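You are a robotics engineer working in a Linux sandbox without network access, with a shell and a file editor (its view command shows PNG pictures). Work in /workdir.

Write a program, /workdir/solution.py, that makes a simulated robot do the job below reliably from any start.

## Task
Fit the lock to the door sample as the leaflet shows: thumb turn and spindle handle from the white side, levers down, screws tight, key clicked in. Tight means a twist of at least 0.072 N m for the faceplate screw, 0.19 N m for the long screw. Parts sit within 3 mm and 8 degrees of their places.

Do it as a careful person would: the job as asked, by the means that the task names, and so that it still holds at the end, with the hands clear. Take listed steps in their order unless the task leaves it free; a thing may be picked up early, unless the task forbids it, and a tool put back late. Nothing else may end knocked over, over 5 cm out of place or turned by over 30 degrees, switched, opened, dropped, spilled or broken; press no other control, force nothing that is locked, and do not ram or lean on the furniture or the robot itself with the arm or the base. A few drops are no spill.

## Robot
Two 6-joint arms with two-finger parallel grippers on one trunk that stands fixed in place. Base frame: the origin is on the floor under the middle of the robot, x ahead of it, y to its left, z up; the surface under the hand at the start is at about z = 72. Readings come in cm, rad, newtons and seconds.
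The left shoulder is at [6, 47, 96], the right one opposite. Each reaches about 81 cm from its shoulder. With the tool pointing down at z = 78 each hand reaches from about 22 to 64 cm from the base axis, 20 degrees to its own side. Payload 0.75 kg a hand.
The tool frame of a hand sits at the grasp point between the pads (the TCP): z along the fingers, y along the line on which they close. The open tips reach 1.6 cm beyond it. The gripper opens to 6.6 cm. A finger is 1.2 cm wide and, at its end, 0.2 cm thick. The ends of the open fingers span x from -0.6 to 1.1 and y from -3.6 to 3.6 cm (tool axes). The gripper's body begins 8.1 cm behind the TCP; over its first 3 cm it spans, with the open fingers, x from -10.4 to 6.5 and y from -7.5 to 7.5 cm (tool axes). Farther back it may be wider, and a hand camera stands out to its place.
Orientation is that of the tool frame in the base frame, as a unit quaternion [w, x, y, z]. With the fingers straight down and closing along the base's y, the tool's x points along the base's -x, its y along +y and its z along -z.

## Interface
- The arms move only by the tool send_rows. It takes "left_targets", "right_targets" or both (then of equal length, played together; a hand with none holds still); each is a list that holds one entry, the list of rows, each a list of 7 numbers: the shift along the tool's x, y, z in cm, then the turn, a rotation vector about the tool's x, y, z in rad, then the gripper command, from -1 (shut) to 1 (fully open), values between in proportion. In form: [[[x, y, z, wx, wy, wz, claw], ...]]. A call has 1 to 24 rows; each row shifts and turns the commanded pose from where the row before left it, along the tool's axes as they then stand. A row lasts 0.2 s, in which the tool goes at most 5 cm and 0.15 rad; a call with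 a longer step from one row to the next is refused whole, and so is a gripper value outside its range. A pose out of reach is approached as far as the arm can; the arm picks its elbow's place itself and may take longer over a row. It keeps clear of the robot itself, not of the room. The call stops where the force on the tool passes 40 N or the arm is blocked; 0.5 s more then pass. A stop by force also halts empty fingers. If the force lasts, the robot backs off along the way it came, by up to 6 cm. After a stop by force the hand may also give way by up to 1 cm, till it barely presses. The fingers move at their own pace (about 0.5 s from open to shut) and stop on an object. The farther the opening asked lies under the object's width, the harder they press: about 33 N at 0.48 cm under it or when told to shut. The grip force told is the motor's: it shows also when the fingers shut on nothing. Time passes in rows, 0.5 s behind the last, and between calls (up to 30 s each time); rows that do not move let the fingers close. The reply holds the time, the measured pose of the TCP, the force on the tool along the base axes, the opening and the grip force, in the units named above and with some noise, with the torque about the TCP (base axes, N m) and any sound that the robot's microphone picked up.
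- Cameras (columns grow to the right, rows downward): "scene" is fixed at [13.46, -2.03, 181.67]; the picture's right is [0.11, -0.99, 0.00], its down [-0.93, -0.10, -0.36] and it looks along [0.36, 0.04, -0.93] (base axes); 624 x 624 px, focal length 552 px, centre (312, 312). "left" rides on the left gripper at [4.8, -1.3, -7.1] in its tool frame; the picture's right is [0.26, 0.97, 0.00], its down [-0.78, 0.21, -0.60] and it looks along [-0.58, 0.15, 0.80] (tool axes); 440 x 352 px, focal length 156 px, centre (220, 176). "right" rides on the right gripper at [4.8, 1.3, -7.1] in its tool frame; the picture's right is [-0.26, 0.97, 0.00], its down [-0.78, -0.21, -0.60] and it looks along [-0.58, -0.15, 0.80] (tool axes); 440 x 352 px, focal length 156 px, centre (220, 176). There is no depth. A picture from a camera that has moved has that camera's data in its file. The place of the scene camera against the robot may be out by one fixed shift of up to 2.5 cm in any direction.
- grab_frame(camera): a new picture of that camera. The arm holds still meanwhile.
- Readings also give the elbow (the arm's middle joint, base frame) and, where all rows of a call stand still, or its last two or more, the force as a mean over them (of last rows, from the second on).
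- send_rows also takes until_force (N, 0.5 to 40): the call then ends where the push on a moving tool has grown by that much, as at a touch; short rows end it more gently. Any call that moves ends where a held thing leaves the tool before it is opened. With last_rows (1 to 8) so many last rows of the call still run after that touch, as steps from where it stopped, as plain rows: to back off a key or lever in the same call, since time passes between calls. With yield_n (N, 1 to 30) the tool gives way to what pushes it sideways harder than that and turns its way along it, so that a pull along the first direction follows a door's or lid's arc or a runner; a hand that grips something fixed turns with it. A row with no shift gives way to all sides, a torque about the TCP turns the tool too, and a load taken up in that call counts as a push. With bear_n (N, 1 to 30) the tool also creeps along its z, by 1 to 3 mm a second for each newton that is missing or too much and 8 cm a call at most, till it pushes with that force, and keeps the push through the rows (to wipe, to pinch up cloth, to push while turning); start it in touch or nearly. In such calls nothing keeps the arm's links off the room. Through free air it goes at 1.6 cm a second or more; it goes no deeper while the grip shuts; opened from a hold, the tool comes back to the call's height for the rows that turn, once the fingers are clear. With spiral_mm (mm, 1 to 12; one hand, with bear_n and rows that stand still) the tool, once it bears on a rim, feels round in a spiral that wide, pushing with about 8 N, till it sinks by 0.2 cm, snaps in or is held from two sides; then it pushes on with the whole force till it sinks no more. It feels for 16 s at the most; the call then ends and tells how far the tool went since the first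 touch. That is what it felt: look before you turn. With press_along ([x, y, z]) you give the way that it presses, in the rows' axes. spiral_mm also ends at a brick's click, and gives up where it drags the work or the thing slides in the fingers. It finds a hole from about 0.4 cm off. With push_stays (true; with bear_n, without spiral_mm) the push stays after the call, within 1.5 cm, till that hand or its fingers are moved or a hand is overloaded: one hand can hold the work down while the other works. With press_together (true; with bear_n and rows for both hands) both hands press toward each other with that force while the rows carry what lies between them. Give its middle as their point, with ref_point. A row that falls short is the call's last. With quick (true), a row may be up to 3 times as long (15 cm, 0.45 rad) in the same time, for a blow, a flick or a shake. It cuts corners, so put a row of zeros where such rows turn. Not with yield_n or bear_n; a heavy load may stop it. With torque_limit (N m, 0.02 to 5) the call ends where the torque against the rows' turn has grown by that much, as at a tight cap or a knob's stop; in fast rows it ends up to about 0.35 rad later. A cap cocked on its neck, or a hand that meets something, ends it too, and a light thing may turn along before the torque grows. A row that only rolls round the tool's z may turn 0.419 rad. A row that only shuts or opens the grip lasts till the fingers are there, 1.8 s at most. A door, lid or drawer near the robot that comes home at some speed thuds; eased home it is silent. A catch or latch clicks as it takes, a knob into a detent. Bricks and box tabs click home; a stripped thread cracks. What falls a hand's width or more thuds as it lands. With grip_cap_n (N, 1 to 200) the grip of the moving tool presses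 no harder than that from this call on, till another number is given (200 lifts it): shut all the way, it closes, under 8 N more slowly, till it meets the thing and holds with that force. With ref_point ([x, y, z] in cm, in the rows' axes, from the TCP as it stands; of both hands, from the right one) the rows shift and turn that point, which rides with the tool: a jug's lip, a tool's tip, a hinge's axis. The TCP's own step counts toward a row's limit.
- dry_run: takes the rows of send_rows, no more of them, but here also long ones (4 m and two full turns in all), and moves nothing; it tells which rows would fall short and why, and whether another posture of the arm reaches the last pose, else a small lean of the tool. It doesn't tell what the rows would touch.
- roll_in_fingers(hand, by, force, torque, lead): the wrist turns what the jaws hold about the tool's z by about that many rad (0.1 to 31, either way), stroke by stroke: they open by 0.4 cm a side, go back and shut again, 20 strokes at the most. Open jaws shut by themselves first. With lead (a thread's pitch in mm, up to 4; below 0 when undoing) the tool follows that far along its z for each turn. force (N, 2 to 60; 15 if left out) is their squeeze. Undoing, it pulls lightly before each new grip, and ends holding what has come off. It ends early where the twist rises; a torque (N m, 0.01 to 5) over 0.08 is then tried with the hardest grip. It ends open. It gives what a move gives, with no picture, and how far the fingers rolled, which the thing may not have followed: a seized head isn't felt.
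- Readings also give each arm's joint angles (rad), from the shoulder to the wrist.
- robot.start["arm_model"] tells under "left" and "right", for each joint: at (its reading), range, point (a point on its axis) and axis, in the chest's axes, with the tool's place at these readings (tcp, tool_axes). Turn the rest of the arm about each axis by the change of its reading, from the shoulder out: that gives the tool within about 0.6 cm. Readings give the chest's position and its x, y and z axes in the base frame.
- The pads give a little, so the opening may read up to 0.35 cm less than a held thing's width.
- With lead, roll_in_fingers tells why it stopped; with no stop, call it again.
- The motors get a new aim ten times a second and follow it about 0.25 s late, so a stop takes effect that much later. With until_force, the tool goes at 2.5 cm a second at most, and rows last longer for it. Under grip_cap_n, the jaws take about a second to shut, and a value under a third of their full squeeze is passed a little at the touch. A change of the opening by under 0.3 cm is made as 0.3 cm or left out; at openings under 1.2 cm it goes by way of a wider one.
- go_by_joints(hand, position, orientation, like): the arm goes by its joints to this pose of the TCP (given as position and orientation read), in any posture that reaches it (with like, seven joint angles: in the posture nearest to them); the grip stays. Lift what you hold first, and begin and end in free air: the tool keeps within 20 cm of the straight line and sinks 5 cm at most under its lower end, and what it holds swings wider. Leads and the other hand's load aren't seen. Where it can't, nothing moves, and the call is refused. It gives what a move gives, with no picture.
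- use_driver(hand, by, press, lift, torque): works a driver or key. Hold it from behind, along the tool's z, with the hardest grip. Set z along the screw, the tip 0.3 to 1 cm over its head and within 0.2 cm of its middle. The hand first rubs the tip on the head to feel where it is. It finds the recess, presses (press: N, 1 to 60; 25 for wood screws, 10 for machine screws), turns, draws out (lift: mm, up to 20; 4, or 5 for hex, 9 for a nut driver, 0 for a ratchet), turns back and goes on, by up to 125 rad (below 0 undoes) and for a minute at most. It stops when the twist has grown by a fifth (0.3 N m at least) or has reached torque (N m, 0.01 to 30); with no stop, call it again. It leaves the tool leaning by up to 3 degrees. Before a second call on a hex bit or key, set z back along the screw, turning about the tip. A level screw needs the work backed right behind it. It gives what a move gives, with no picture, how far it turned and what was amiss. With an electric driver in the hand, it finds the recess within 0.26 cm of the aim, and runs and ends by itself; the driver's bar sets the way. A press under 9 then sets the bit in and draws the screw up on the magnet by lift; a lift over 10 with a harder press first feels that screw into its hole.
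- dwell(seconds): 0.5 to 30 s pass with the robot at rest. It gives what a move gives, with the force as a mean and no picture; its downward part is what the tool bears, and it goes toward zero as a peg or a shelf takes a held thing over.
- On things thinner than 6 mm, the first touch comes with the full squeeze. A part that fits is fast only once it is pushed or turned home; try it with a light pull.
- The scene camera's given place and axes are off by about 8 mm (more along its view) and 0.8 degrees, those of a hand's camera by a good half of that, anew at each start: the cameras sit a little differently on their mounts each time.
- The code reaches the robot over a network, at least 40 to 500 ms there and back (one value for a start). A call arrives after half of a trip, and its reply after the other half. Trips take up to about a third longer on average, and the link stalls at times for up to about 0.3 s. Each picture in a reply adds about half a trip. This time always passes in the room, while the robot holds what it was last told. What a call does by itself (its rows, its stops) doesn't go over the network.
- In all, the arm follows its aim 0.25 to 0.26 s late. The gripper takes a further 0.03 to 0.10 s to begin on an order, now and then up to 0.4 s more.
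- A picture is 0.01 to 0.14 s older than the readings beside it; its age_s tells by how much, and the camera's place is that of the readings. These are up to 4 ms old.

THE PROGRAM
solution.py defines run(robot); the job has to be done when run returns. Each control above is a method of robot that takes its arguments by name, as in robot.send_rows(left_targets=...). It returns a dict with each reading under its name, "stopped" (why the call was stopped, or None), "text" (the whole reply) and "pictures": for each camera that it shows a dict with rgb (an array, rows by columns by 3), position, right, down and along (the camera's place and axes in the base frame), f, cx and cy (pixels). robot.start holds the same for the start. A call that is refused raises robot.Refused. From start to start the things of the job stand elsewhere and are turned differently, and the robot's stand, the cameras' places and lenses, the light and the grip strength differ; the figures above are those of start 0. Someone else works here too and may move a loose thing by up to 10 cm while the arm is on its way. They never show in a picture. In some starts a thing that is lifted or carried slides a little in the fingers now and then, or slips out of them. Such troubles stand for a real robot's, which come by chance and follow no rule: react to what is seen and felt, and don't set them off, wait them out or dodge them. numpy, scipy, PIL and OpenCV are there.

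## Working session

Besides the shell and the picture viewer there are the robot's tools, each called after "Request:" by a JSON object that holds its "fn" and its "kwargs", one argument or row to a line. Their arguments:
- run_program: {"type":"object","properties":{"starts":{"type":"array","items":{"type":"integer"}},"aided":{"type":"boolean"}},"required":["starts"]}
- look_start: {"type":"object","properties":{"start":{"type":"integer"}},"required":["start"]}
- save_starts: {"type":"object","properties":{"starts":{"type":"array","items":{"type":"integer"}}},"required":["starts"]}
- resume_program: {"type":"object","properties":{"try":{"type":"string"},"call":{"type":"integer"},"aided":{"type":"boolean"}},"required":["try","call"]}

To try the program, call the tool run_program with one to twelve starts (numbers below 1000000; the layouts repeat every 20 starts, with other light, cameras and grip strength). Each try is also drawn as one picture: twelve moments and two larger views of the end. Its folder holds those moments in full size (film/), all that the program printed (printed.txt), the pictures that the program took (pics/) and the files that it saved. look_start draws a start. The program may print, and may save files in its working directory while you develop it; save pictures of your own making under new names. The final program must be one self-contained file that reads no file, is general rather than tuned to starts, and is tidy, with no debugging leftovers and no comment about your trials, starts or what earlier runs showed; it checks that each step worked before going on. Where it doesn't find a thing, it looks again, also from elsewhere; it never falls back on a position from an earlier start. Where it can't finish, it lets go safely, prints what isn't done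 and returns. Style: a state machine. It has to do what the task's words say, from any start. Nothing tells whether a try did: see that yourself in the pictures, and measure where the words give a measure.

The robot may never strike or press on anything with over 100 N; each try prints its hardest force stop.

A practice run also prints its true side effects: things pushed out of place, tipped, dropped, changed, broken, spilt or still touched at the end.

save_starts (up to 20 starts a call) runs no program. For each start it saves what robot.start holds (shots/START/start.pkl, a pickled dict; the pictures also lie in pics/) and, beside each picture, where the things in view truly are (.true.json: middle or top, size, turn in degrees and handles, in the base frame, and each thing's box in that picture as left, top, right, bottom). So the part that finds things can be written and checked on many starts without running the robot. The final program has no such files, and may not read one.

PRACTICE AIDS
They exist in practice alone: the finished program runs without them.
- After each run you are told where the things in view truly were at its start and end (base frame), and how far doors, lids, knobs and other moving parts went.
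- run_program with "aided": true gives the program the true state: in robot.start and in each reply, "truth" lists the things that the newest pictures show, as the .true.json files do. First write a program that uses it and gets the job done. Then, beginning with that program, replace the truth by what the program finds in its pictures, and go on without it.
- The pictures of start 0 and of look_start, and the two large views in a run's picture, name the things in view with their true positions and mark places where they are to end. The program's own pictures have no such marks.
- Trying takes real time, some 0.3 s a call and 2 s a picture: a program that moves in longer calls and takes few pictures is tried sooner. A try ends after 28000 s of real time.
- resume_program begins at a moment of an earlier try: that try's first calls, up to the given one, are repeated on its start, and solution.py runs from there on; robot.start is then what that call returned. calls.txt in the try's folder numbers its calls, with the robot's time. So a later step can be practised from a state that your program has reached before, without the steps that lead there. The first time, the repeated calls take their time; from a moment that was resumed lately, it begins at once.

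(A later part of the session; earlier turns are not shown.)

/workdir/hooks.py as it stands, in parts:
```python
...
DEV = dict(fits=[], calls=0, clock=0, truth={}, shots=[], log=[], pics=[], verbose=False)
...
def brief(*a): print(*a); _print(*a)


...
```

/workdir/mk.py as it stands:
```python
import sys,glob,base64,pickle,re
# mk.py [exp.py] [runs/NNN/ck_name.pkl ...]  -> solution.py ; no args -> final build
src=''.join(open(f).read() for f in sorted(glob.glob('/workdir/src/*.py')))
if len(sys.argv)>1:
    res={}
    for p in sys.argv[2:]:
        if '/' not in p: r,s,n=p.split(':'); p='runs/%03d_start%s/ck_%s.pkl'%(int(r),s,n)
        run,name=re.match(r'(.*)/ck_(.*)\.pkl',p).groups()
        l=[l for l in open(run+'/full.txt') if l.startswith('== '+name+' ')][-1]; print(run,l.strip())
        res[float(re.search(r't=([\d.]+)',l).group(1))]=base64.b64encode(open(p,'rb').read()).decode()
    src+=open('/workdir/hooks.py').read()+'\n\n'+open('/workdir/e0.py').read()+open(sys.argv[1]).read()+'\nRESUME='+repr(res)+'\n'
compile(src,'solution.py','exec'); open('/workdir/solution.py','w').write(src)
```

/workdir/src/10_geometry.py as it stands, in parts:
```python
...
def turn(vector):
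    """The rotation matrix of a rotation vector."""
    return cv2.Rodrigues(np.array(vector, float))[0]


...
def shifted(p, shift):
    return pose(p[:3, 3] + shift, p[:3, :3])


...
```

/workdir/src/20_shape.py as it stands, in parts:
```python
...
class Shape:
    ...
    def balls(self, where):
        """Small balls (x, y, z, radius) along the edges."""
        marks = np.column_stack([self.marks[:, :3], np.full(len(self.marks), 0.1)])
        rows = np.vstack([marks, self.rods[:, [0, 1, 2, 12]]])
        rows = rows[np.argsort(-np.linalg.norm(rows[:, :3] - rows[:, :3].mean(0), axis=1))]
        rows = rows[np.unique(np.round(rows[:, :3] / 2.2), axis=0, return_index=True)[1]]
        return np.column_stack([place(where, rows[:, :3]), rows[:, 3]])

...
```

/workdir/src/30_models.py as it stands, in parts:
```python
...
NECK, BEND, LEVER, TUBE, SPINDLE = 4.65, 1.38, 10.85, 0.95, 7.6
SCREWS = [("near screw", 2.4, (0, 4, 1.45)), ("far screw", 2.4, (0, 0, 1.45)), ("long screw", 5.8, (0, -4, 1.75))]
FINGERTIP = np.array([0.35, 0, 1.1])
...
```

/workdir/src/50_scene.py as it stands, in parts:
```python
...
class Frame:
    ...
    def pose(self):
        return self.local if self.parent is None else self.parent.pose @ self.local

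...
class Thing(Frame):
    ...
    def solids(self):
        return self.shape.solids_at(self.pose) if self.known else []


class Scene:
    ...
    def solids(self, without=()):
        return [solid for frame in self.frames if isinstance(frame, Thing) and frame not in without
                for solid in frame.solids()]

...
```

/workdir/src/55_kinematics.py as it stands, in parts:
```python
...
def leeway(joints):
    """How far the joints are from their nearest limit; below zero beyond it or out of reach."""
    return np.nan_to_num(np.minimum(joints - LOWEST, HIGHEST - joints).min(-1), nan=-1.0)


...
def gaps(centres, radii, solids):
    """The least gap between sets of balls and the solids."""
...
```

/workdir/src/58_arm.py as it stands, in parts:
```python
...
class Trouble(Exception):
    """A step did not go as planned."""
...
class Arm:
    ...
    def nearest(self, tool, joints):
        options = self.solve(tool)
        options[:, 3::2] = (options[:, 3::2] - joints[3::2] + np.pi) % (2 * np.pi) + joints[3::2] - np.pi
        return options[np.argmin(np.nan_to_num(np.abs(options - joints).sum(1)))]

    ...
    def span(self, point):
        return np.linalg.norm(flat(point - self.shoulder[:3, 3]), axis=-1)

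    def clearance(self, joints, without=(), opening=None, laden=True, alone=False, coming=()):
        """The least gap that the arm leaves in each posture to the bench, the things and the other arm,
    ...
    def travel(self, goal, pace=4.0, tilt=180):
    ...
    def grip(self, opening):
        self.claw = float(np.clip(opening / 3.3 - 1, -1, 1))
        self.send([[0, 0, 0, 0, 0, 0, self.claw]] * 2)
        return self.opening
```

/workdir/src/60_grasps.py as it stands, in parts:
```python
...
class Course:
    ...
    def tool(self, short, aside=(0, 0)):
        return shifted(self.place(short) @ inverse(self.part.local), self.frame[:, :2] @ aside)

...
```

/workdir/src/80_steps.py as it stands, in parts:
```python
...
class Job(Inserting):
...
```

Request:
{"fn": "resume_program", "kwargs": {
  "try": "103_start236",
  "call": 505
}}

```text
start 236: the program ran to its end; ended at 1248 s after 56 calls; force stops 0; side effects: none; picture: runs/108_start236/film.png
truly, at the start (base frame, cm): mortise lock middle [53.9, 23.6, 77.5], turned -98.0 degrees; lock cylinder middle [70.4, 36.3, 74.5], turned -141.0 degrees; spindle handle middle [52.6, 41.7, 72.9], turned 29.0 degrees; socket handle middle [50.1, -8.9, 72.9], turned 9.0 degrees; door key middle [60.5, -19.6, 74.4], turned -74.0 degrees; faceplate screw middle [44.1, -23.1, 76.8], turned -54.0 degrees; faceplate screw middle [46.5, -26.3, 76.8], turned -54.0 degrees; long screw middle [48.8, -29.5, 75.4], turned -54.0 degrees; screw stand middle [46.5, -26.3, 74.2], turned -54.0 degrees; lock holder middle [53.9, 23.6, 74.0], turned -98.0 degrees; door sample middle [62.0, 5.0, 81.2], turned -90.0 degrees; electric cross screwdriver middle [61.8, -34.7, 87.9], turned -59.0 degrees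; key rest middle [60.6, -19.7, 73.0], turned -74.0 degrees; way bar (green end pushed in: it drives in; red: o middle [61.4, -34.9, 82.8], slid to 0.5 (shut -0.5, open 0.5)
truly, at the end (base frame, cm): mortise lock middle [60.1, 5.1, 87.7], turned -90.0 degrees; lock cylinder middle [70.4, 36.3, 74.5], turned -141.0 degrees; spindle handle middle [52.6, 41.7, 72.9], turned 29.0 degrees; socket handle middle [50.1, -8.9, 72.9], turned 9.0 degrees; door key middle [60.5, -19.6, 74.4], turned -74.0 degrees; faceplate screw middle [49.9, 5.1, 89.7], turned -12.0 degrees; long screw middle [48.8, -29.5, 75.4], turned -53.0 degrees; electric cross screwdriver middle [61.9, -34.7, 87.9], turned -41.0 degrees; way bar (green end pushed in: it drives in; red: o middle [61.5, -35.0, 82.8], slid to 0.5 (shut -0.5, open 0.5); electric cross screwdriver shaft middle [61.8, -34.6, 77.5], turned to -4698.9 degrees (shut 0.0, open 360.0); tool block middle [61.8, -34.6, 75.5], turned -59.0 degrees; screw stand middle [46.5, -26.3, 74.2], turned -53.0 degrees; key rest middle [60.6, -19.7, 73.0], turned -74.0 degrees; pencil middle [95.0, -41.0, 72.4], turned -80.0 degrees; tape measure middle [97.0, -22.0, 75.3], turned -70.0 degrees; lock holder middle [53.9, 23.5, 74.0], turned -98.0 degrees
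truly, parts that move: way bar (green end pushed in: it drives in; red: o slides from -5 (shut) to 5 (open) mm: 5 at the start, 5 to 5 on the way, 5 at the end; electric cross screwdriver shaft turns from 0 (shut) to 360 (open) degrees: -4698.9 at the start, -4698.9 to -4698.9 on the way, -4698.9 at the end
```

```bash
cd /workdir && cp -r src old/src_108 && cat > e6.py <<'E'
PLANS = [('near screw', 'cylinder'), ('long screw', 'key'), ('driver', 'key'), ('lock', 'cylinder'), ('far screw', 'key')]
def develop(job):
    r = np.random.default_rng(int(abs(job.left.lens['rgb']).sum()) % 100000)
    todo = list(job.__dict__.setdefault('todo', PLANS[r.integers(len(PLANS))])); job.todo = todo; brief('drops', todo)
    pick = Job.pick
    def g(self, part, arm, merits, lift):
        pick(self, part, arm, merits, lift)
        if part.name not in todo or not lift: return
        todo.remove(part.name); hand = part.bearer; b = part.shape.balls(part.pose); down = (72 - (b[:, 2] - b[:, 3]).min()) * Z
        for d in np.linspace(4, 14, 300):
            s = d * turn(Z * r.uniform(0, 6.3)) @ X
            if gaps(b[:, :3] + s + down, b[:, 3], self.scene.solids([part])) < 2.5 or b[:, 0].mean() + s[0] < 45 or abs(b[:, 1].mean() + s[1]) > abs(b[:, 1].mean()) + 2: continue
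            q = hand.nearest(shifted(hand.tool.pose, s), hand.joints)
            if leeway(q) > .05 and hand.clearance(q) > 1 and hand.span(b[:, :3].mean(0) + s) < hand.span(b[:, :3].mean(0)) + 1: break
        hand.travel(q, pace=3); hand.grip(hand.opening + 2.5); hand.grip(0); brief('c%d dropped' % DEV['calls'], part.name, part.pose[:3, 3].round(1))
        raise Trouble('the held thing left the tool')
    Job.pick = g
E
python3 mk.py e6.py
```

```text
(no output)
```

Request:
{"fn": "run_program", "kwargs": {
  "starts": [159,143,145,149,150,153,155]
}}

```text
start 159: the program ran to its end; ended at 1580 s after 936 calls; force stops 0; side effects: none; picture: runs/109_start159/film.png
truly, at the start (base frame, cm): mortise lock middle [58.2, 24.6, 77.5], turned -121.0 degrees; lock cylinder middle [60.5, 45.1, 74.5], turned -123.0 degrees; spindle handle middle [46.4, 43.5, 72.9], turned 21.0 degrees; socket handle middle [42.2, -17.9, 72.9], turned 17.0 degrees; door key middle [53.0, -16.1, 74.4], turned -60.0 degrees; faceplate screw middle [45.6, -29.1, 76.8], turned -105.0 degrees; faceplate screw middle [44.6, -33.0, 76.8], turned -105.0 degrees; long screw middle [43.5, -36.9, 75.4], turned -105.0 degrees; door sample middle [57.0, 5.0, 81.2], turned -90.0 degrees; lock holder middle [58.2, 24.6, 74.0], turned -121.0 degrees; key rest middle [53.1, -16.2, 73.0], turned -60.0 degrees; electric cross screwdriver middle [58.1, -32.7, 87.9], turned -56.0 degrees; screw stand middle [44.6, -33.0, 74.2], turned -105.0 degrees; way bar (green end pushed in: it drives in; red: o middle [57.7, -33.0, 82.8], slid to 0.5 (shut -0.5, open 0.5); tool block middle [58.2, -32.6, 75.5], turned -56.0 degrees; cylinder rest middle [61.4, 44.5, 73.0],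 turned -56.0 degrees
truly, at the end (base frame, cm): mortise lock middle [55.0, 4.9, 87.7], turned -89.0 degrees; lock cylinder middle [51.0, 6.4, 85.4], turned -91.0 degrees; spindle handle middle [58.5, 6.8, 80.5], turned -87.0 degrees; socket handle middle [58.5, -0.9, 80.5], turned -171.0 degrees; door key middle [51.5, 1.5, 85.5], turned -173.0 degrees; faceplate screw middle [45.0, 4.7, 89.7], turned 139.0 degrees; faceplate screw middle [65.2, 5.0, 89.7], turned -158.0 degrees; long screw middle [49.8, 4.8, 88.0], turned 172.0 degrees; electric cross screwdriver middle [58.1, -32.6, 87.9], turned -39.0 degrees; way bar (green end pushed in: it drives in; red: o middle [57.9, -32.9, 82.8], slid to 0.5 (shut -0.5, open 0.5); screw stand middle [44.5, -33.0, 74.2], turned -105.0 degrees; tool block middle [58.3, -32.5, 75.5], turned -56.0 degrees
truly, parts that move: way bar (green end pushed in: it drives in; red: o slides from -5 (shut) to 5 (open) mm: 5 at the start, 5 to 5 on the way, 5 at the end; electric cross screwdriver shaft turns from 0 (shut) to 360 (open) degrees: -0 at the start, -6798 to -0 on the way, -6798 at the end
drops ['lock', 'cylinder']
c150 dropped lock [57.1 20.3 83.8]
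c150 Could not put the lock into its mortise: the held thing left the tool
c425 dropped cylinder [56.3 40.1 77.4]
c425 Could not put the cylinder in from the white side: the held thing left the tool
c936 The lock is fitted.

start 143: the program ran to its end; ended at 613 s after 330 calls; force stops 0; side effects: none; picture: runs/109_start143/film.png
truly, at the start (base frame, cm): mortise lock middle [48.0, 19.2, 77.5], turned -95.0 degrees; lock cylinder middle [62.9, 37.3, 74.5], turned -163.0 degrees; spindle handle middle [48.1, 39.8, 72.9], turned 34.0 degrees; socket handle middle [43.3, -14.2, 72.9], turned -6.0 degrees; door key middle [59.9, -18.6, 74.4], turned -107.0 degrees; faceplate screw middle [44.6, -30.6, 76.8], turned -93.0 degrees; faceplate screw middle [44.4, -34.6, 76.8], turned -93.0 degrees; long screw middle [44.3, -38.6, 75.4], turned -93.0 degrees; door sample middle [57.0, 0.0, 81.2], turned -90.0 degrees; screw stand middle [44.4, -34.6, 74.2], turned -93.0 degrees; key rest middle [59.9, -18.7, 73.0], turned -107.0 degrees; lock holder middle [48.0, 19.2, 74.0], turned -95.0 degrees; electric cross screwdriver middle [58.6, -39.6, 87.9], turned -96.0 degrees; way bar (green end pushed in: it drives in; red: o middle [58.2, -39.5, 82.8], slid to 0.5 (shut -0.5, open 0.5); tool block middle [58.7, -39.6, 75.5], turned -96.0 degrees
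truly, at the end (base frame, cm): mortise lock middle [54.7, 0.2, 87.7], turned -90.0 degrees; lock cylinder middle [62.9, 37.3, 74.5], turned -163.0 degrees; spindle handle middle [48.1, 39.8, 72.9], turned 34.0 degrees; socket handle middle [43.3, -14.2, 72.9], turned -6.0 degrees; faceplate screw middle [44.7, 0.2, 90.2], turned -91.0 degrees; long screw middle [44.3, -38.5, 75.4], turned -93.0 degrees; electric cross screwdriver middle [58.6, -39.6, 87.9], turned -96.0 degrees; way bar (green end pushed in: it drives in; red: o middle [58.2, -39.5, 82.8], slid to 0.5 (shut -0.5, open 0.5); screw stand middle [44.5, -34.5, 74.2], turned -93.0 degrees; tool block middle [58.7, -39.6, 75.5], turned -96.0 degrees; lock holder middle [48.0, 19.1, 74.0], turned -95.0 degrees
truly, parts that move: way bar (green end pushed in: it drives in; red: o slides from -5 (shut) to 5 (open) mm: 5 at the start, 5 to 5 on the way, 5 at the end; electric cross screwdriver shaft turns from 0 (shut) to 360 (open) degrees: -0 at the start, -0 to -0 on the way, -0 at the end
drops ['far screw', 'key']
c190 dropped far screw [ 48.7 -22.3  79.8]
c190 Could not set the far faceplate screw: the held thing left the tool
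c228 Could not set the far faceplate screw: the right arm finds no place to look from
c238 Could not set the far faceplate screw: the right arm finds no place to look from
c248 Could not set the far faceplate screw: the right arm finds no place to look from
c258 Could not set the far faceplate screw: the right arm finds no place to look from
c268 Could not set the far faceplate screw: the right arm finds no place to look from
c278 Could not set the far faceplate screw: the right arm finds no place to look from
c330 Not done: set the far faceplate screw; tighten the far faceplate screw; tighten the near faceplate screw; put the driver back; put

start 145: the program ran to its end; ended at 715 s after 371 calls; force stops 0; side effects: none; picture: runs/109_start145/film.png
truly, at the start (base frame, cm): mortise lock middle [54.8, 26.2, 77.5], turned -106.0 degrees; lock cylinder middle [55.3, 42.5, 74.5], turned -175.0 degrees; spindle handle middle [39.7, 40.7, 72.9], turned -7.0 degrees; socket handle middle [52.7, -14.6, 72.9], turned 21.0 degrees; door key middle [67.0, -17.1, 74.4], turned -93.0 degrees; lock holder middle [54.8, 26.2, 74.0], turned -106.0 degrees; cylinder rest middle [55.4, 41.4, 73.0], turned -108.0 degrees; door sample middle [57.0, 5.0, 81.2], turned -90.0 degrees; electric cross screwdriver middle [57.4, -27.1, 87.9], turned -79.0 degrees; way bar (green end pushed in: it drives in; red: o middle [57.0, -27.2, 82.8], slid to 0.5 (shut -0.5, open 0.5); screw stand middle [43.7, -31.9, 74.2], turned -104.0 degrees
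truly, at the end (base frame, cm): mortise lock middle [55.0, 4.9, 87.7], turned -90.0 degrees; lock cylinder middle [55.3, 42.5, 74.5], turned -175.0 degrees; spindle handle middle [39.7, 40.7, 72.9], turned -7.0 degrees; socket handle middle [52.7, -14.6, 72.9], turned 21.0 degrees; door key middle [67.0, -17.1, 74.4], turned -93.0 degrees; faceplate screw middle [44.9, 4.9, 90.2], turned 29.0 degrees; faceplate screw middle [50.4, -21.6, 73.2], turned -103.0 degrees; electric cross screwdriver middle [57.4, -27.1, 87.9], turned -79.0 degrees; screw stand middle [43.7, -31.9, 74.2], turned -104.0 degrees; way bar (green end pushed in: it drives in; red: o middle [57.0, -27.2, 82.8], slid to 0.5 (shut -0.5, open 0.5); cylinder rest middle [55.4, 41.4, 73.0], turned -108.0 degrees; tool block middle [57.6, -27.1, 75.5], turned -79.0 degrees; lock holder middle [54.7, 26.1, 74.0], turned -106.0 degrees
truly, parts that move: way bar (green end pushed in: it drives in; red: o slides from -5 (shut) to 5 (open) mm: 5 at the start, 5 to 5 on the way, 5 at the end; electric cross screwdriver shaft turns from 0 (shut) to 360 (open) degrees: -0 at the start, -0 to -0 on the way, -0 at the end
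drops ['far screw', 'key']
c70 Could not slide the door sample within reach: the door sample is not where it was
c227 dropped far screw [ 50.2 -21.7  79.9]
c227 Could not set the far faceplate screw: the held thing left the tool
c268 Could not set the far faceplate screw: the right arm finds no place to look from
c278 Could not set the far faceplate screw: the right arm finds no place to look from
c288 Could not set the far faceplate screw: the right arm finds no place to look from
c298 Could not set the far faceplate screw: the right arm finds no place to look from
c308 Could not set the far faceplate screw: the right arm finds no place to look from
c318 Could not set the far faceplate screw: the right arm finds no place to look from
c371 Not done: set the far faceplate screw; tighten the far faceplate screw; tighten the near faceplate screw; put the driver back; put

start 149: the program ran to its end; ended at 602 s after 287 calls; force stops 0; side effects: none; picture: runs/109_start149/film.png
truly, at the start (base frame, cm): mortise lock middle [53.4, 19.5, 77.5], turned -100.0 degrees; lock cylinder middle [57.4, 38.4, 74.5], turned -123.0 degrees; spindle handle middle [40.6, 34.6, 72.9], turned -32.0 degrees; socket handle middle [44.9, -19.2, 72.9], turned 33.0 degrees; door key middle [59.3, -14.9, 74.4], turned -119.0 degrees; faceplate screw middle [48.2, -33.7, 76.8], turned -104.0 degrees; faceplate screw middle [47.3, -37.6, 76.8], turned -104.0 degrees; long screw middle [46.3, -41.5, 75.4], turned -104.0 degrees; door sample middle [52.0, 0.0, 81.2], turned -90.0 degrees; lock holder middle [53.4, 19.5, 74.0], turned -100.0 degrees; key rest middle [59.2, -15.0, 73.0], turned -119.0 degrees; screw stand middle [47.3, -37.6, 74.2], turned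 -104.0 degrees; electric cross screwdriver middle [65.7, -34.1, 87.9], turned -88.0 degrees; way bar (green end pushed in: it drives in; red: o middle [65.2, -34.1, 82.8], slid to 0.5 (shut -0.5, open 0.5)
truly, at the end (base frame, cm): mortise lock middle [49.6, 0.1, 87.7], turned -90.0 degrees; lock cylinder middle [57.4, 38.4, 74.5], turned -123.0 degrees; spindle handle middle [40.6, 34.6, 72.9], turned -32.0 degrees; socket handle middle [44.9, -19.2, 72.9], turned 33.0 degrees; door key middle [59.3, -14.9, 74.4], turned -119.0 degrees; long screw middle [46.3, -41.5, 75.4], turned -104.0 degrees; screw stand middle [47.3, -37.6, 74.2], turned -104.0 degrees; electric cross screwdriver middle [65.7, -34.1, 87.9], turned -88.0 degrees; way bar (green end pushed in: it drives in; red: o middle [65.2, -34.1, 82.8], slid to 0.5 (shut -0.5, open 0.5); cylinder rest middle [58.3, 37.8, 73.0], turned -56.0 degrees; lock holder middle [53.4, 19.5, 74.0], turned -100.0 degrees
truly, parts that move: way bar (green end pushed in: it drives in; red: o slides from -5 (shut) to 5 (open) mm: 5 at the start, 5 to 5 on the way, 5 at the end; electric cross screwdriver shaft turns from 0 (shut) to 360 (open) degrees: -0 at the start, -0 to -0 on the way, -0 at the end
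drops ['near screw', 'cylinder']
c152 dropped near screw [ 46.1 -28.2  80.3]
c152 Could not set the near faceplate screw: the held thing left the tool
c189 Could not set the near faceplate screw: the right arm finds no place to look from
c199 Could not set the near faceplate screw: the right arm finds no place to look from
c209 Could not set the near faceplate screw: the right arm finds no place to look from
c219 Could not set the near faceplate screw: the right arm finds no place to look from
c229 Could not set the near faceplate screw: the right arm finds no place to look from
c239 Could not set the near faceplate screw: the right arm finds no place to look from
c287 Not done: set the near faceplate screw; set the far faceplate screw; tighten the far faceplate screw; tighten the near faceplate s

start 150: the program ran to its end; ended at 499 s after 242 calls; force stops 7, the hardest at 40 N; side effects: wj case is still touched; picture: runs/109_start150/film.png
truly, at the start (base frame, cm): mortise lock middle [62.8, 24.8, 77.5], turned -68.0 degrees; lock cylinder middle [61.4, 44.5, 74.5], turned -145.0 degrees; spindle handle middle [48.2, 42.7, 72.9], turned 23.0 degrees; socket handle middle [39.9, -11.5, 72.9], turned 16.0 degrees; door key middle [53.3, -18.4, 74.4], turned -99.0 degrees; faceplate screw middle [41.5, -28.9, 76.8], turned -51.0 degrees; faceplate screw middle [44.0, -32.1, 76.8], turned -51.0 degrees; long screw middle [46.5, -35.2, 75.4], turned -51.0 degrees; electric cross screwdriver middle [56.2, -29.6, 87.9], turned -74.0 degrees; way bar (green end pushed in: it drives in; red: o middle [55.8, -29.8, 82.8], slid to 0.5 (shut -0.5, open 0.5); key rest middle [53.2, -18.6, 73.0], turned -99.0 degrees; screw stand middle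 [44.0, -32.1, 74.2], turned -51.0 degrees; door sample middle [57.0, 5.0, 81.2], turned -90.0 degrees; tool block middle [56.3, -29.6, 75.5], turned -74.0 degrees
truly, at the end (base frame, cm): mortise lock middle [66.3, 23.9, 82.5], turned -83.0 degrees; lock cylinder middle [61.4, 44.5, 74.5], turned -145.0 degrees; spindle handle middle [48.2, 42.7, 72.9], turned 23.0 degrees; socket handle middle [39.9, -11.5, 72.9], turned 16.0 degrees; door key middle [53.3, -18.4, 74.4], turned -99.0 degrees; faceplate screw middle [41.5, -28.9, 76.8], turned -51.0 degrees; lock holder middle [62.9, 24.7, 74.0], turned -68.0 degrees; leaflet middle [85.6, 33.4, 85.3], turned -89.0 degrees; door sample middle [49.6, 4.8, 81.2], turned -90.0 degrees; cylinder rest middle [62.0, 43.6, 73.0], turned -78.0 degrees; electric cross screwdriver middle [56.2, -29.6, 87.9], turned -74.0 degrees; way bar (green end pushed in: it drives in; red: o middle [55.8, -29.8, 82.8], slid to 0.5 (shut -0.5, open 0.5); screw stand middle [44.0, -32.1, 74.2], turned -51.0 degrees; tool block middle [56.3, -29.6, 75.5], turned -74.0 degrees; key rest middle [53.2, -18.6, 73.0], turned -99.0 degrees
truly, parts that move: way bar (green end pushed in: it drives in; red: o slides from -5 (shut) to 5 (open) mm: 5 at the start, 5 to 5 on the way, 5 at the end
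drops ['lock', 'cylinder']
c114 dropped lock [64.8 19.5 86.5]
c114 Could not put the lock into its mortise: the held thing left the tool
c166 Could not put the lock into its mortise: stopped in row 8 (left hand): the arm was blocked; the commanded pose is now the measured
c178 Could not put the lock into its mortise: stopped in row 8 (left hand): the force on the tool passed its limit at 40 N (the reading
c190 Could not put the lock into its mortise: stopped in row 8 (left hand): the force on the tool passed its limit at 40 N (the reading
c202 Could not put the lock into its mortise: stopped in row 6 (left hand): the force on the tool passed its limit at 40 N (the reading
c214 Could not put the lock into its mortise: stopped in row 7 (left hand): the force on the tool passed its limit at 40 N (the reading
c227 Could not put the lock into its mortise: stopped in row 8 (left hand): the force on the tool passed its limit at 40 N (the reading
c242 Not done: put the lock into its mortise; set the near faceplate screw; set the far faceplate screw; tighten the far faceplate scre

start 153: the program ran to its end; ended at 758 s after 339 calls; force stops 0; side effects: none; picture: runs/109_start153/film.png
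truly, at the start (base frame, cm): mortise lock middle [55.0, 16.9, 77.5], turned -77.0 degrees; lock cylinder middle [58.9, 38.3, 74.5], turned 167.0 degrees; spindle handle middle [39.2, 31.4, 72.9], turned -8.0 degrees; socket handle middle [52.8, -22.2, 72.9], turned -16.0 degrees; door key middle [70.2, -19.8, 74.4], turned -86.0 degrees; long screw middle [46.1, -41.9, 75.4], turned -104.0 degrees; door sample middle [57.0, -5.0, 81.2], turned -90.0 degrees; lock holder middle [55.0, 16.9, 74.0], turned -77.0 degrees
truly, at the end (base frame, cm): mortise lock middle [54.3, -5.1, 87.7], turned -90.0 degrees; lock cylinder middle [58.9, 38.3, 74.5], turned 167.0 degrees; spindle handle middle [39.2, 31.4, 72.9], turned -8.0 degrees; socket handle middle [52.8, -22.2, 72.9], turned -16.0 degrees; door key middle [70.2, -19.8, 74.4], turned -86.0 degrees; faceplate screw middle [45.4, -28.9, 73.2], turned -105.0 degrees; faceplate screw middle [47.0, -38.0, 76.8], turned -104.0 degrees; long screw middle [46.1, -41.9, 75.4], turned -104.0 degrees; screw stand middle [47.0, -38.0, 74.2], turned -104.0 degrees; electric cross screwdriver middle [64.8, -35.8, 87.9], turned -71.0 degrees; way bar (green end pushed in: it drives in; red: o middle [64.4, -36.0, 82.8], slid to 0.5 (shut -0.5, open 0.5); cylinder rest middle [58.6, 37.2, 73.0], turned -126.0 degrees; electric cross screwdriver shaft middle [64.9, -35.8, 77.5], turned to -0.0 degrees (shut 0.0, open 360.0)
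truly, parts that move: way bar (green end pushed in: it drives in; red: o slides from -5 (shut) to 5 (open) mm: 5 at the start, 5 to 5 on the way, 5 at the end; electric cross screwdriver shaft turns from 0 (shut) to 360 (open) degrees: -0 at the start, -0 to -0 on the way, -0 at the end
drops ['near screw', 'cylinder']
c164 dropped near screw [ 45.3 -28.9  79.9]
c164 Could not set the near faceplate screw: the held thing left the tool
c203 Could not set the near faceplate screw: the near screw is not where it was
c243 Could not set the near faceplate screw: the right arm finds no place to look from
c253 Could not set the near faceplate screw: the right arm finds no place to look from
c263 Could not set the near faceplate screw: the right arm finds no place to look from
c273 Could not set the near faceplate screw: the right arm finds no place to look from
c283 Could not set the near faceplate screw: the right arm finds no place to look from
c339 Not done: set the near faceplate screw; set the far faceplate screw; tighten the far faceplate screw; tighten the near faceplate s

start 155: the program ran to its end; ended at 2045 s after 1008 calls; force stops 0; side effects: none; picture: runs/109_start155/film.png
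truly, at the start (base frame, cm): mortise lock middle [57.5, 22.2, 77.5], turned -64.0 degrees; lock cylinder middle [51.3, 47.1, 74.5], turned 170.0 degrees; spindle handle middle [37.3, 38.0, 72.9], turned -14.0 degrees; socket handle middle [46.4, -10.5, 72.9], turned -10.0 degrees; door key middle [63.3, -15.0, 74.4], turned -129.0 degrees; faceplate screw middle [48.4, -31.7, 76.8], turned -118.0 degrees; faceplate screw middle [46.5, -35.2, 76.8], turned -118.0 degrees; long screw middle [44.7, -38.8, 75.4], turned -118.0 degrees; door sample middle [52.0, 5.0, 81.2], turned -90.0 degrees; electric cross screwdriver middle [59.8, -27.3, 87.9], turned -119.0 degrees; way bar (green end pushed in: it drives in; red: o middle [59.4, -27.0, 82.8], slid to 0.5 (shut -0.5, open 0.5); screw stand middle [46.5, -35.2, 74.2], turned -118.0 degrees; lock holder middle [57.5, 22.2, 74.0], turned -64.0 degrees; tool block middle [59.9, -27.3, 75.5], turned -119.0 degrees; key rest middle [63.2, -15.1, 73.0], turned -129.0 degrees
truly, at the end (base frame, cm): mortise lock middle [51.7, 5.1, 87.7], turned -90.0 degrees; lock cylinder middle [47.7, 6.7, 85.4], turned -92.0 degrees; spindle handle middle [55.2, 7.1, 80.5], turned -86.0 degrees; socket handle middle [55.1, -0.6, 80.6], turned 117.0 degrees; door key middle [48.2, 1.9, 85.5], turned -145.0 degrees; electric cross screwdriver middle [59.9, -27.5, 87.9], turned -111.0 degrees; screw stand middle [46.5, -35.3, 74.2], turned -118.0 degrees; way bar (green end pushed in: it drives in; red: o middle [59.5, -27.2, 82.8], slid to 0.5 (shut -0.5, open 0.5); cylinder rest middle [51.1, 46.0, 73.0], turned -123.0 degrees; electric cross screwdriver shaft middle [60.1, -27.3, 77.5], turned to -6795.3 degrees (shut 0.0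, open 360.0); tool block middle [60.0, -27.2, 75.5], turned -120.0 degrees
truly, parts that move: way bar (green end pushed in: it drives in; red: o slides from -5 (shut) to 5 (open) mm: 5 at the start, 5 to 5 on the way, 5 at the end; electric cross screwdriver shaft turns from 0 (shut) to 360 (open) degrees: -0 at the start, -6795.3 to -0 on the way, -6795.3 at the end
drops ['lock', 'cylinder']
c110 dropped lock [47.6 24.4 87.1]
c110 Could not put the lock into its mortise: the held thing left the tool
c388 dropped cylinder [45.8 32.9 77.8]
c388 Could not put the cylinder in from the white side: the held thing left the tool
c770 Could not snap the socket handle on: stopped in row 7 (right hand): the held thing left the tool; the commanded pose is now the me
c896 Could not snap the socket handle on: the socket handle does not go home
c1008 The lock is fitted.
```

```bash
cd /workdir && ls && wc -l src/* && cat e6.py && cat mk.py
```

```text
bot.py
cylP.pkl
dev.py
e0.py
e1.py
e2.py
e3.py
e4.py
e5.py
e6.py
ed.py
fl.py
fs.py
hooks.py
kin.py
lay.py
ld.py
lg.sh
main.py
mdl.py
mk.py
mont.py
o1.txt
o2.txt
old
p.py
pics
runs
sheet.py
shots
solution.py
src
start0
t_a.py
t_b.py
t_c.py
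t_co.py
t_d.py
t_e.py
t_f.py
t_h.py
t_k.py
t_k2.py
t_k3.py
t_l.py
t_ld.py
t_li.py
t_m.py
t_p.py
t_q.py
t_r.py
t_s.py
t_s2.py
t_u.py
t_v.py
t_w.py
t_x.py
v
zs.py
   111 src/10_geometry.py
   165 src/20_shape.py
   240 src/30_models.py
   249 src/40_vision.py
   115 src/45_search.py
   140 src/50_scene.py
    88 src/55_kinematics.py
   412 src/58_arm.py
   214 src/60_grasps.py
   225 src/70_bench.py
   176 src/75_hands.py
   164 src/78_fitting.py
   303 src/80_steps.py
    83 src/90_machine.py
  2685 total
PLANS = [('near screw', 'cylinder'), ('long screw', 'key'), ('driver', 'key'), ('lock', 'cylinder'), ('far screw', 'key')]
def develop(job):
    r = np.random.default_rng(int(abs(job.left.lens['rgb']).sum()) % 100000)
    todo = list(job.__dict__.setdefault('todo', PLANS[r.integers(len(PLANS))])); job.todo = todo; brief('drops', todo)
    pick = Job.pick
    def g(self, part, arm, merits, lift):
        pick(self, part, arm, merits, lift)
        if part.name not in todo or not lift: return
        todo.remove(part.name); hand = part.bearer; b = part.shape.balls(part.pose); down = (72 - (b[:, 2] - b[:, 3]).min()) * Z
        for d in np.linspace(4, 14, 300):
            s = d * turn(Z * r.uniform(0, 6.3)) @ X
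            if gaps(b[:, :3] + s + down, b[:, 3], self.scene.solids([part])) < 2.5 or b[:, 0].mean() + s[0] < 45 or abs(b[:, 1].mean() + s[1]) > abs(b[:, 1].mean()) + 2: continue
            q = hand.nearest(shifted(hand.tool.pose, s), hand.joints)
            if leeway(q) > .05 and hand.clearance(q) > 1 and hand.span(b[:, :3].mean(0) + s) < hand.span(b[:, :3].mean(0)) + 1: break
        hand.travel(q, pace=3); hand.grip(hand.opening + 2.5); hand.grip(0); brief('c%d dropped' % DEV['calls'], part.name, part.pose[:3, 3].round(1))
        raise Trouble('the held thing left the tool')
    Job.pick = g
import sys,glob,base64,pickle,re
# mk.py [exp.py] [runs/NNN/ck_name.pkl ...]  -> solution.py ; no args -> final build
src=''.join(open(f).read() for f in sorted(glob.glob('/workdir/src/*.py')))
if len(sys.argv)>1:
    res={}
    for p in sys.argv[2:]:
        if '/' not in p: r,s,n=p.split(':'); p='runs/%03d_start%s/ck_%s.pkl'%(int(r),s,n)
        run,name=re.match(r'(.*)/ck_(.*)\.pkl',p).groups()
        l=[l for l in open(run+'/full.txt') if l.startswith('== '+name+' ')][-1]; print(run,l.strip())
        res[float(re.search(r't=([\d.]+)',l).group(1))]=base64.b64encode(open(p,'rb').read()).decode()
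    src+=open('/workdir/hooks.py').read()+'\n\n'+open('/workdir/e0.py').read()+open(sys.argv[1]).read()+'\nRESUME='+repr(res)+'\n'
compile(src,'solution.py','exec'); open('/workdir/solution.py','w').write(src)
```

```bash
cd /workdir && cat src/70_bench*
```

```text
# ----------------------------------------------------------------------------
# The things on the bench, and how they are found.
# ----------------------------------------------------------------------------

HAND_DOWN = np.array([0.3, 0.3, 1.3, 0, 1.5, 0.3])
LOOKOUTS = np.array([(33, 20, 0.05, 0.4), (36, 39, 0.05, 0.1), (54, 36, 0.2, 0.1),      # x, y, lean, turn inward
                     (52, 21, 0.22, 0.1), (43, 27, 0.15, 0.1)])


def lying(where, shift, angle):
    """Doubt about a thing that stands on the bench, in its own axes."""
    return doubt([shift, shift, 0.03], [0.1, 0.1, angle], where[:3, :3].T)


def spun(where, count=18):
    return [where @ pose(rotation=turn(Z * 2 * np.pi * i / count)) for i in range(count)]


def tipped(height, axis, *angles):
    return [pose(height * Z, turn(axis * angle * DEG)) for angle in angles]


def upright(where):
    """The pose on the bench under a pose, with its heading."""
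    return pose(flat(where[:3, 3]) + BENCH * Z, turn(Z * heading(where)))


class Bench:
    def __init__(self, robot):
        self.robot, self.scene, self.pictures = robot, Scene(), []
        scene = self.scene
        self.left, self.right = Arm(robot, scene, "left"), Arm(robot, scene, "right")

        grasps = [pinches((x, 0, DOOR_TOP - 1.6), Y, 3.94, {0: 0}) for x in (-10, -6, -3, 0, 3)]
        self.door = Part(scene, "door sample", door_shape(), grasps, [])

        grasps = [pinches((-0.385, 0, 1.15), X, 3.53, askew(16, 8, 0.2), 0.9, step=5, final=True)]
        self.lock = Part(scene, "lock", lock_shape(), grasps, tipped(1.1, X, -86.4, 86.4), 4.0, (0, 0, -3))

        grasps = [leading((0, 4.8, 0), -Y, 3.1), pinches((0, 4.8, 0), X, 3.1, askew(36, 12, 0.15, 1)),
                  *(pinches((-0.84, y, 0), X, 3.2, askew(42, 14, 0.1, 0.5), 0.8, step=15) for y in (-1.9, 1.7))]
        self.cylinder = Part(scene, "cylinder", cylinder_shape(), grasps, tipped(1.0, Y, -14, 194), 1.0)

        head, middle = (0, -1.8, 0), (0, -0.15, 0)
        grasps = [leading(head, Y, 2.55), pinches(head, Z, 0.74, askew(24, 24, 0.05, 4), step=15),
                  pinches(head, X, 2.55, {-24: 8, 24: 8, **askew(12, 12, 0.15, 0.5)}),
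                  pinches(head, X, 2.55, {-24: 10, 24: 10, **askew(12, 12, 0.15, 3)}, 1.35),
                  pinches(middle, Y, 5.4, {0: 2}, 0.6, step=5), pinches(middle, Y, 5.4, {-9: 3.5, 9: 3.5}, 0.2),
                  pinches(middle, Y, 5.4, {0: 7}, 1.3),
                  *(pinches((0, y, 0), Z, 0.22, {0: 0.5}, 1.1, step=15) for y in (0.9, 1.6))]
        self.key = Part(scene, "key", key_shape(), grasps, tipped(0.38, Y, 0) + tipped(1.25, Y, 90))

        tilts = {0: 0.5, -10: 0, -16: 0.5, -22: 1}
        grasps = np.concatenate([pinches((0, 0, z), Z, 4.3, tilts, 0.9, True, 9) for z in (13.8, 15.5, 17.5)])
        poses = grasps["pose"]
        grasps["cost"] += 0.2 * poses[:, 2, 3] + 5 * np.abs(poses[:, :2, 1]).min(1)
        grasps["final"] = poses[:, 2, 0] > 0
        self.driver = Part(scene, "driver", driver_shape(), [grasps], spun(*tipped(2.1, Y, 90), 4), 3.0, (0, 0, 15))

        tilts = {0: 2, -15: 1, -30: 0, -38: 0.4, -46: 0.8}
        grasps = pinches((0, 0, -0.1), Z, 0.8, tilts, 1.25, True, 15, final=True)
        grasps["cost"] += 1.5 * (grasps["pose"][:, 2, 0] > 0)
        stances = tipped(0.41, Y, 87)
        self.screws = [Part(scene, name, screw_shape(length), [grasps], stances) for name, length, _ in SCREWS]

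        grasps = [leading((0, NECK - BEND, -BEND), -Y, 1.65, 1.6),
                  *(pinches((0, NECK, z), Z, 1.7, askew(30, 15, 0.04, cost + depth), depth, True, 15)
                    for z, cost in ((-2.6, 0), (-5.5, 0.3), (-8.5, 1)) for depth in (0.4, 0.95))]
        stances = tipped(TUBE, Y, -90, 90)
        self.spindle = Part(scene, "spindle handle", handle_shape(True), grasps, stances, 1.5, (0, 2.8, -3.5))
        self.socket = Part(scene, "socket handle", handle_shape(False), grasps, stances, 1.3, (0, 4, -4))

        self.stand = Thing(scene, "screw stand", stand_shape())
        for screw, (_, _, position) in zip(self.screws, SCREWS):
            screw.reset(self.stand, pose(position), doubt(0.02, [0.5, 0.5, 0]))
        self.leaflet = Thing(scene, "leaflet", leaflet_shape())
        self.block = Thing(scene, "tool block", tool_block_shape())
        holder = Thing(scene, "lock holder", block_shape((-5, -3, 0), (5, 3, 4)))
        cradle = Thing(scene, "cylinder rest", rest_shape([(-3.5, -3.7), (2.5, 4.3)], [(-2.5, -2.2), (-0.8, 2.2)]))
        key_rest = Thing(scene, "key rest", rest_shape([(-2, -2.7), (2, 2.3)], [(-0.8, -2.6), (0.8, -0.5)]))
        self.rests = {self.lock: (holder, 8.3), self.cylinder: (cradle, 2.5),      # with the part's height on it
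                      self.key: (key_rest, 2.4), self.driver: (self.block, 0.6)}
        self.fingers = Thing(scene, "fingers", Shape())
        for arm in scene.arms:
            self.check_camera(arm, robot.start["pictures"][arm.name])

    @property
    def free_arms(self):
        return [arm for arm in self.scene.arms if arm.load is None]

    def check_camera(self, arm, data):
        """The fingers show how the camera sits on the hand."""
        self.fingers.shape = finger_shape(arm.opening)
        self.fingers.reset(arm.tool, np.eye(4), doubt(0.005, 0.02))
        self.scene.sight({arm: Picture(data, arm.camera.pose)}, self.fingers)

    def see(self, arms, *things):
        """Takes a picture with each of the arms; returns those of the things that they show."""
        views = {arm: arm.look() for arm in arms}
        return [thing for thing in things if self.scene.sight(views, thing)]

    @staticmethod
    def watch(arm, points, direction, distance, coming=()):
        arm.travel(arm.vantage(np.asarray(points), direction, distance, coming))

    @staticmethod
    def park(arm):
        arm.travel(arm.nearest(pose((34, -40 * arm.sense, 108), axes(-Z, -X)), HAND_DOWN))

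    def survey(self):
        """The free arms take pictures of the whole bench, each time from slightly other places."""
        self.pictures = []
        for arm in self.free_arms:
            arm.grip(6.6)
            for x, y, lean, inward in LOOKOUTS + RANDOM.uniform(-1, 1, LOOKOUTS.shape) * (2, 2, 0.02, 0.1):
                rotation = turn(Z * inward * arm.sense) @ axes((lean, 0, -1), -X)
                with suppress(Trouble):
                    arm.travel(arm.nearest(pose((x, -y * arm.sense, 103), rotation), HAND_DOWN))
                    picture = arm.look()
                    if self.door.known and self.scene.sight({arm: picture}, self.door):
                        picture.camera = arm.camera.pose
                    self.pictures.append(picture)
            self.park(arm)

    def note(self, thing, where, shift, angle):
        """Takes a thing to stand at a pose, as measured against the door; and with it what it rests on or bears."""
        anchor = None if thing is self.door else self.door
        thing.reset(anchor, where if anchor is None else inverse(anchor.pose) @ where, lying(where, shift, angle))
        thing.hand_to(None)
        thing.known, thing.play = True, lying(where, 0.4, 1.5) if anchor is None else lying(where, 1, 5)
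        if thing in self.rests and where[2, 2] > 0.99 and abs(where[2, 3] - BENCH - self.rests[thing][1]) < 0.2:
            rest, height = self.rests[thing]
            rest.reset(thing, pose(-height * Z), lying(np.eye(4), 0.1, 1))
            rest.known = True
        elif thing in (self.lock, self.cylinder, *self.screws):
            thing.loosen(doubt(0.1, 4))
        if thing is self.driver:
            thing.loosen(doubt(0, [0.8, 0.8, 0], lever=-4 * Z))
        for screw in self.screws:
            screw.known |= screw.parent is thing

    def guises(self, thing):
        """The ways in which a thing may be met with: shape, stances, and by how many degrees it may be turned."""
        level, swing = pose(rotation=turn(Z * heading(thing.pose))), 30 if thing.known else 60
        if thing is self.stand:
            shape = stand_shape([screw for screw in self.screws if screw.parent is thing])
            return [(shape, [shifted(level, 4.5 * Z)], swing)]
        if thing is self.door:
            return [(door_shape(self.lock.parent is thing, self.right.load is not None), [level], 30)]
        if thing is self.leaflet:
            return [(thing.shape, [level], 30)]
        guises = [(thing.shape, thing.stances, 180)]
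        if thing in self.rests:
            rest, height = self.rests[thing]
            shape = thing.shape.joined(rest.shape, pose(-height * Z)) if thing is self.driver else thing.shape
            guises.append((shape, [pose(height * Z)], 180))
        return guises

    def locate(self, thing, anew=True):
        """Finds a thing anywhere on the bench in new pictures; or first, on its rest, in the last ones."""
        guises, thing.known = self.guises(thing), False
        apart = doubt(1.5, 3) if self.scene.floor > BENCH and thing is self.door else doubt(0.25, 0.7)
        for again in (anew, True):
            if again:
                self.survey()
            where = Search(self.pictures, self.scene.solids(thing.borne)).find(guises if again else guises[-1:], apart)
            if where is not None:
                return self.note(thing, where, 1.5 if thing is self.door else 0.5, 3)
        raise Trouble(f"the {thing.name} is nowhere to be seen")

    def inspect(self, thing, arms):
        """The nearer of the arms has a close look at a thing; tells whether it is there."""
        things = [thing.parent, thing] if thing.parent in (self.stand, self.door) else [thing]
        points = (self.stand if thing.parent is self.stand else thing).outline()
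        arm = min(arms, key=lambda arm: arm.span(points.mean(0)))
        toward = unit(flat(points.mean(0) - arm.shoulder[:3, 3]))
        self.watch(arm, points, toward - (0.5 if points[:, 2].max() > BENCH + 12 else 1.3) * Z,
                   7 + 0.5 * np.ptp(points, axis=0).max())
        return thing in self.see([arm], *things)

    def examine(self, thing, arms):
        """Makes sure where a thing is."""
        if not (thing.known and any(self.inspect(thing, arms) for _ in range(2))):
            if thing.parent is not self.door:
                self.locate(self.stand if thing.parent is self.stand else thing)
            if not self.inspect(thing, arms):
                thing.hand_to(None)
                raise Trouble(f"the {thing.name} is not where it was")

    def confirm(self, part, arms):
        """Makes sure that a part is on the door, from where the arms are or else by a close look of the first."""
        if part not in self.see(arms, self.door, part):
            self.examine(part, arms[:1])

    def gauge_door(self, low=False):
        """The free arms look at the door from their side, which also shows them their own errors."""
        for arm in self.free_arms:
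            points = place(self.door.pose, [(x, y, z) for x in (-12, 0, 12) for y in (-2, 2) for z in (12, DOOR_TOP)])
            direction = (0.1, 0.9 * arm.sense, -0.3) if low else (0.3, 0.6 * arm.sense, -0.7)
            self.watch(arm, points, direction, 20 if low else 24)
            seen = self.see([arm], self.door)
            self.park(arm)
            if not seen:
                return False
        return True

    def find_door(self):
        if not (self.door.known and self.gauge_door()):
            self.locate(self.door)
            if not self.gauge_door():
                raise Trouble("the door sample is not where it seemed")

    def find_things(self):
        """Tall things come first, as they hide others."""
        for frame in self.scene.frames:
            if isinstance(frame, Thing):
                frame.known = frame is self.door
        self.survey()
        for thing in (self.leaflet, self.driver, self.lock, self.cylinder, self.key,
                      self.spindle, self.socket, self.stand):
            self.locate(thing, anew=False)
        self.scene.floor, self.pictures = BENCH, []
        self.gauge_door(low=True)
```

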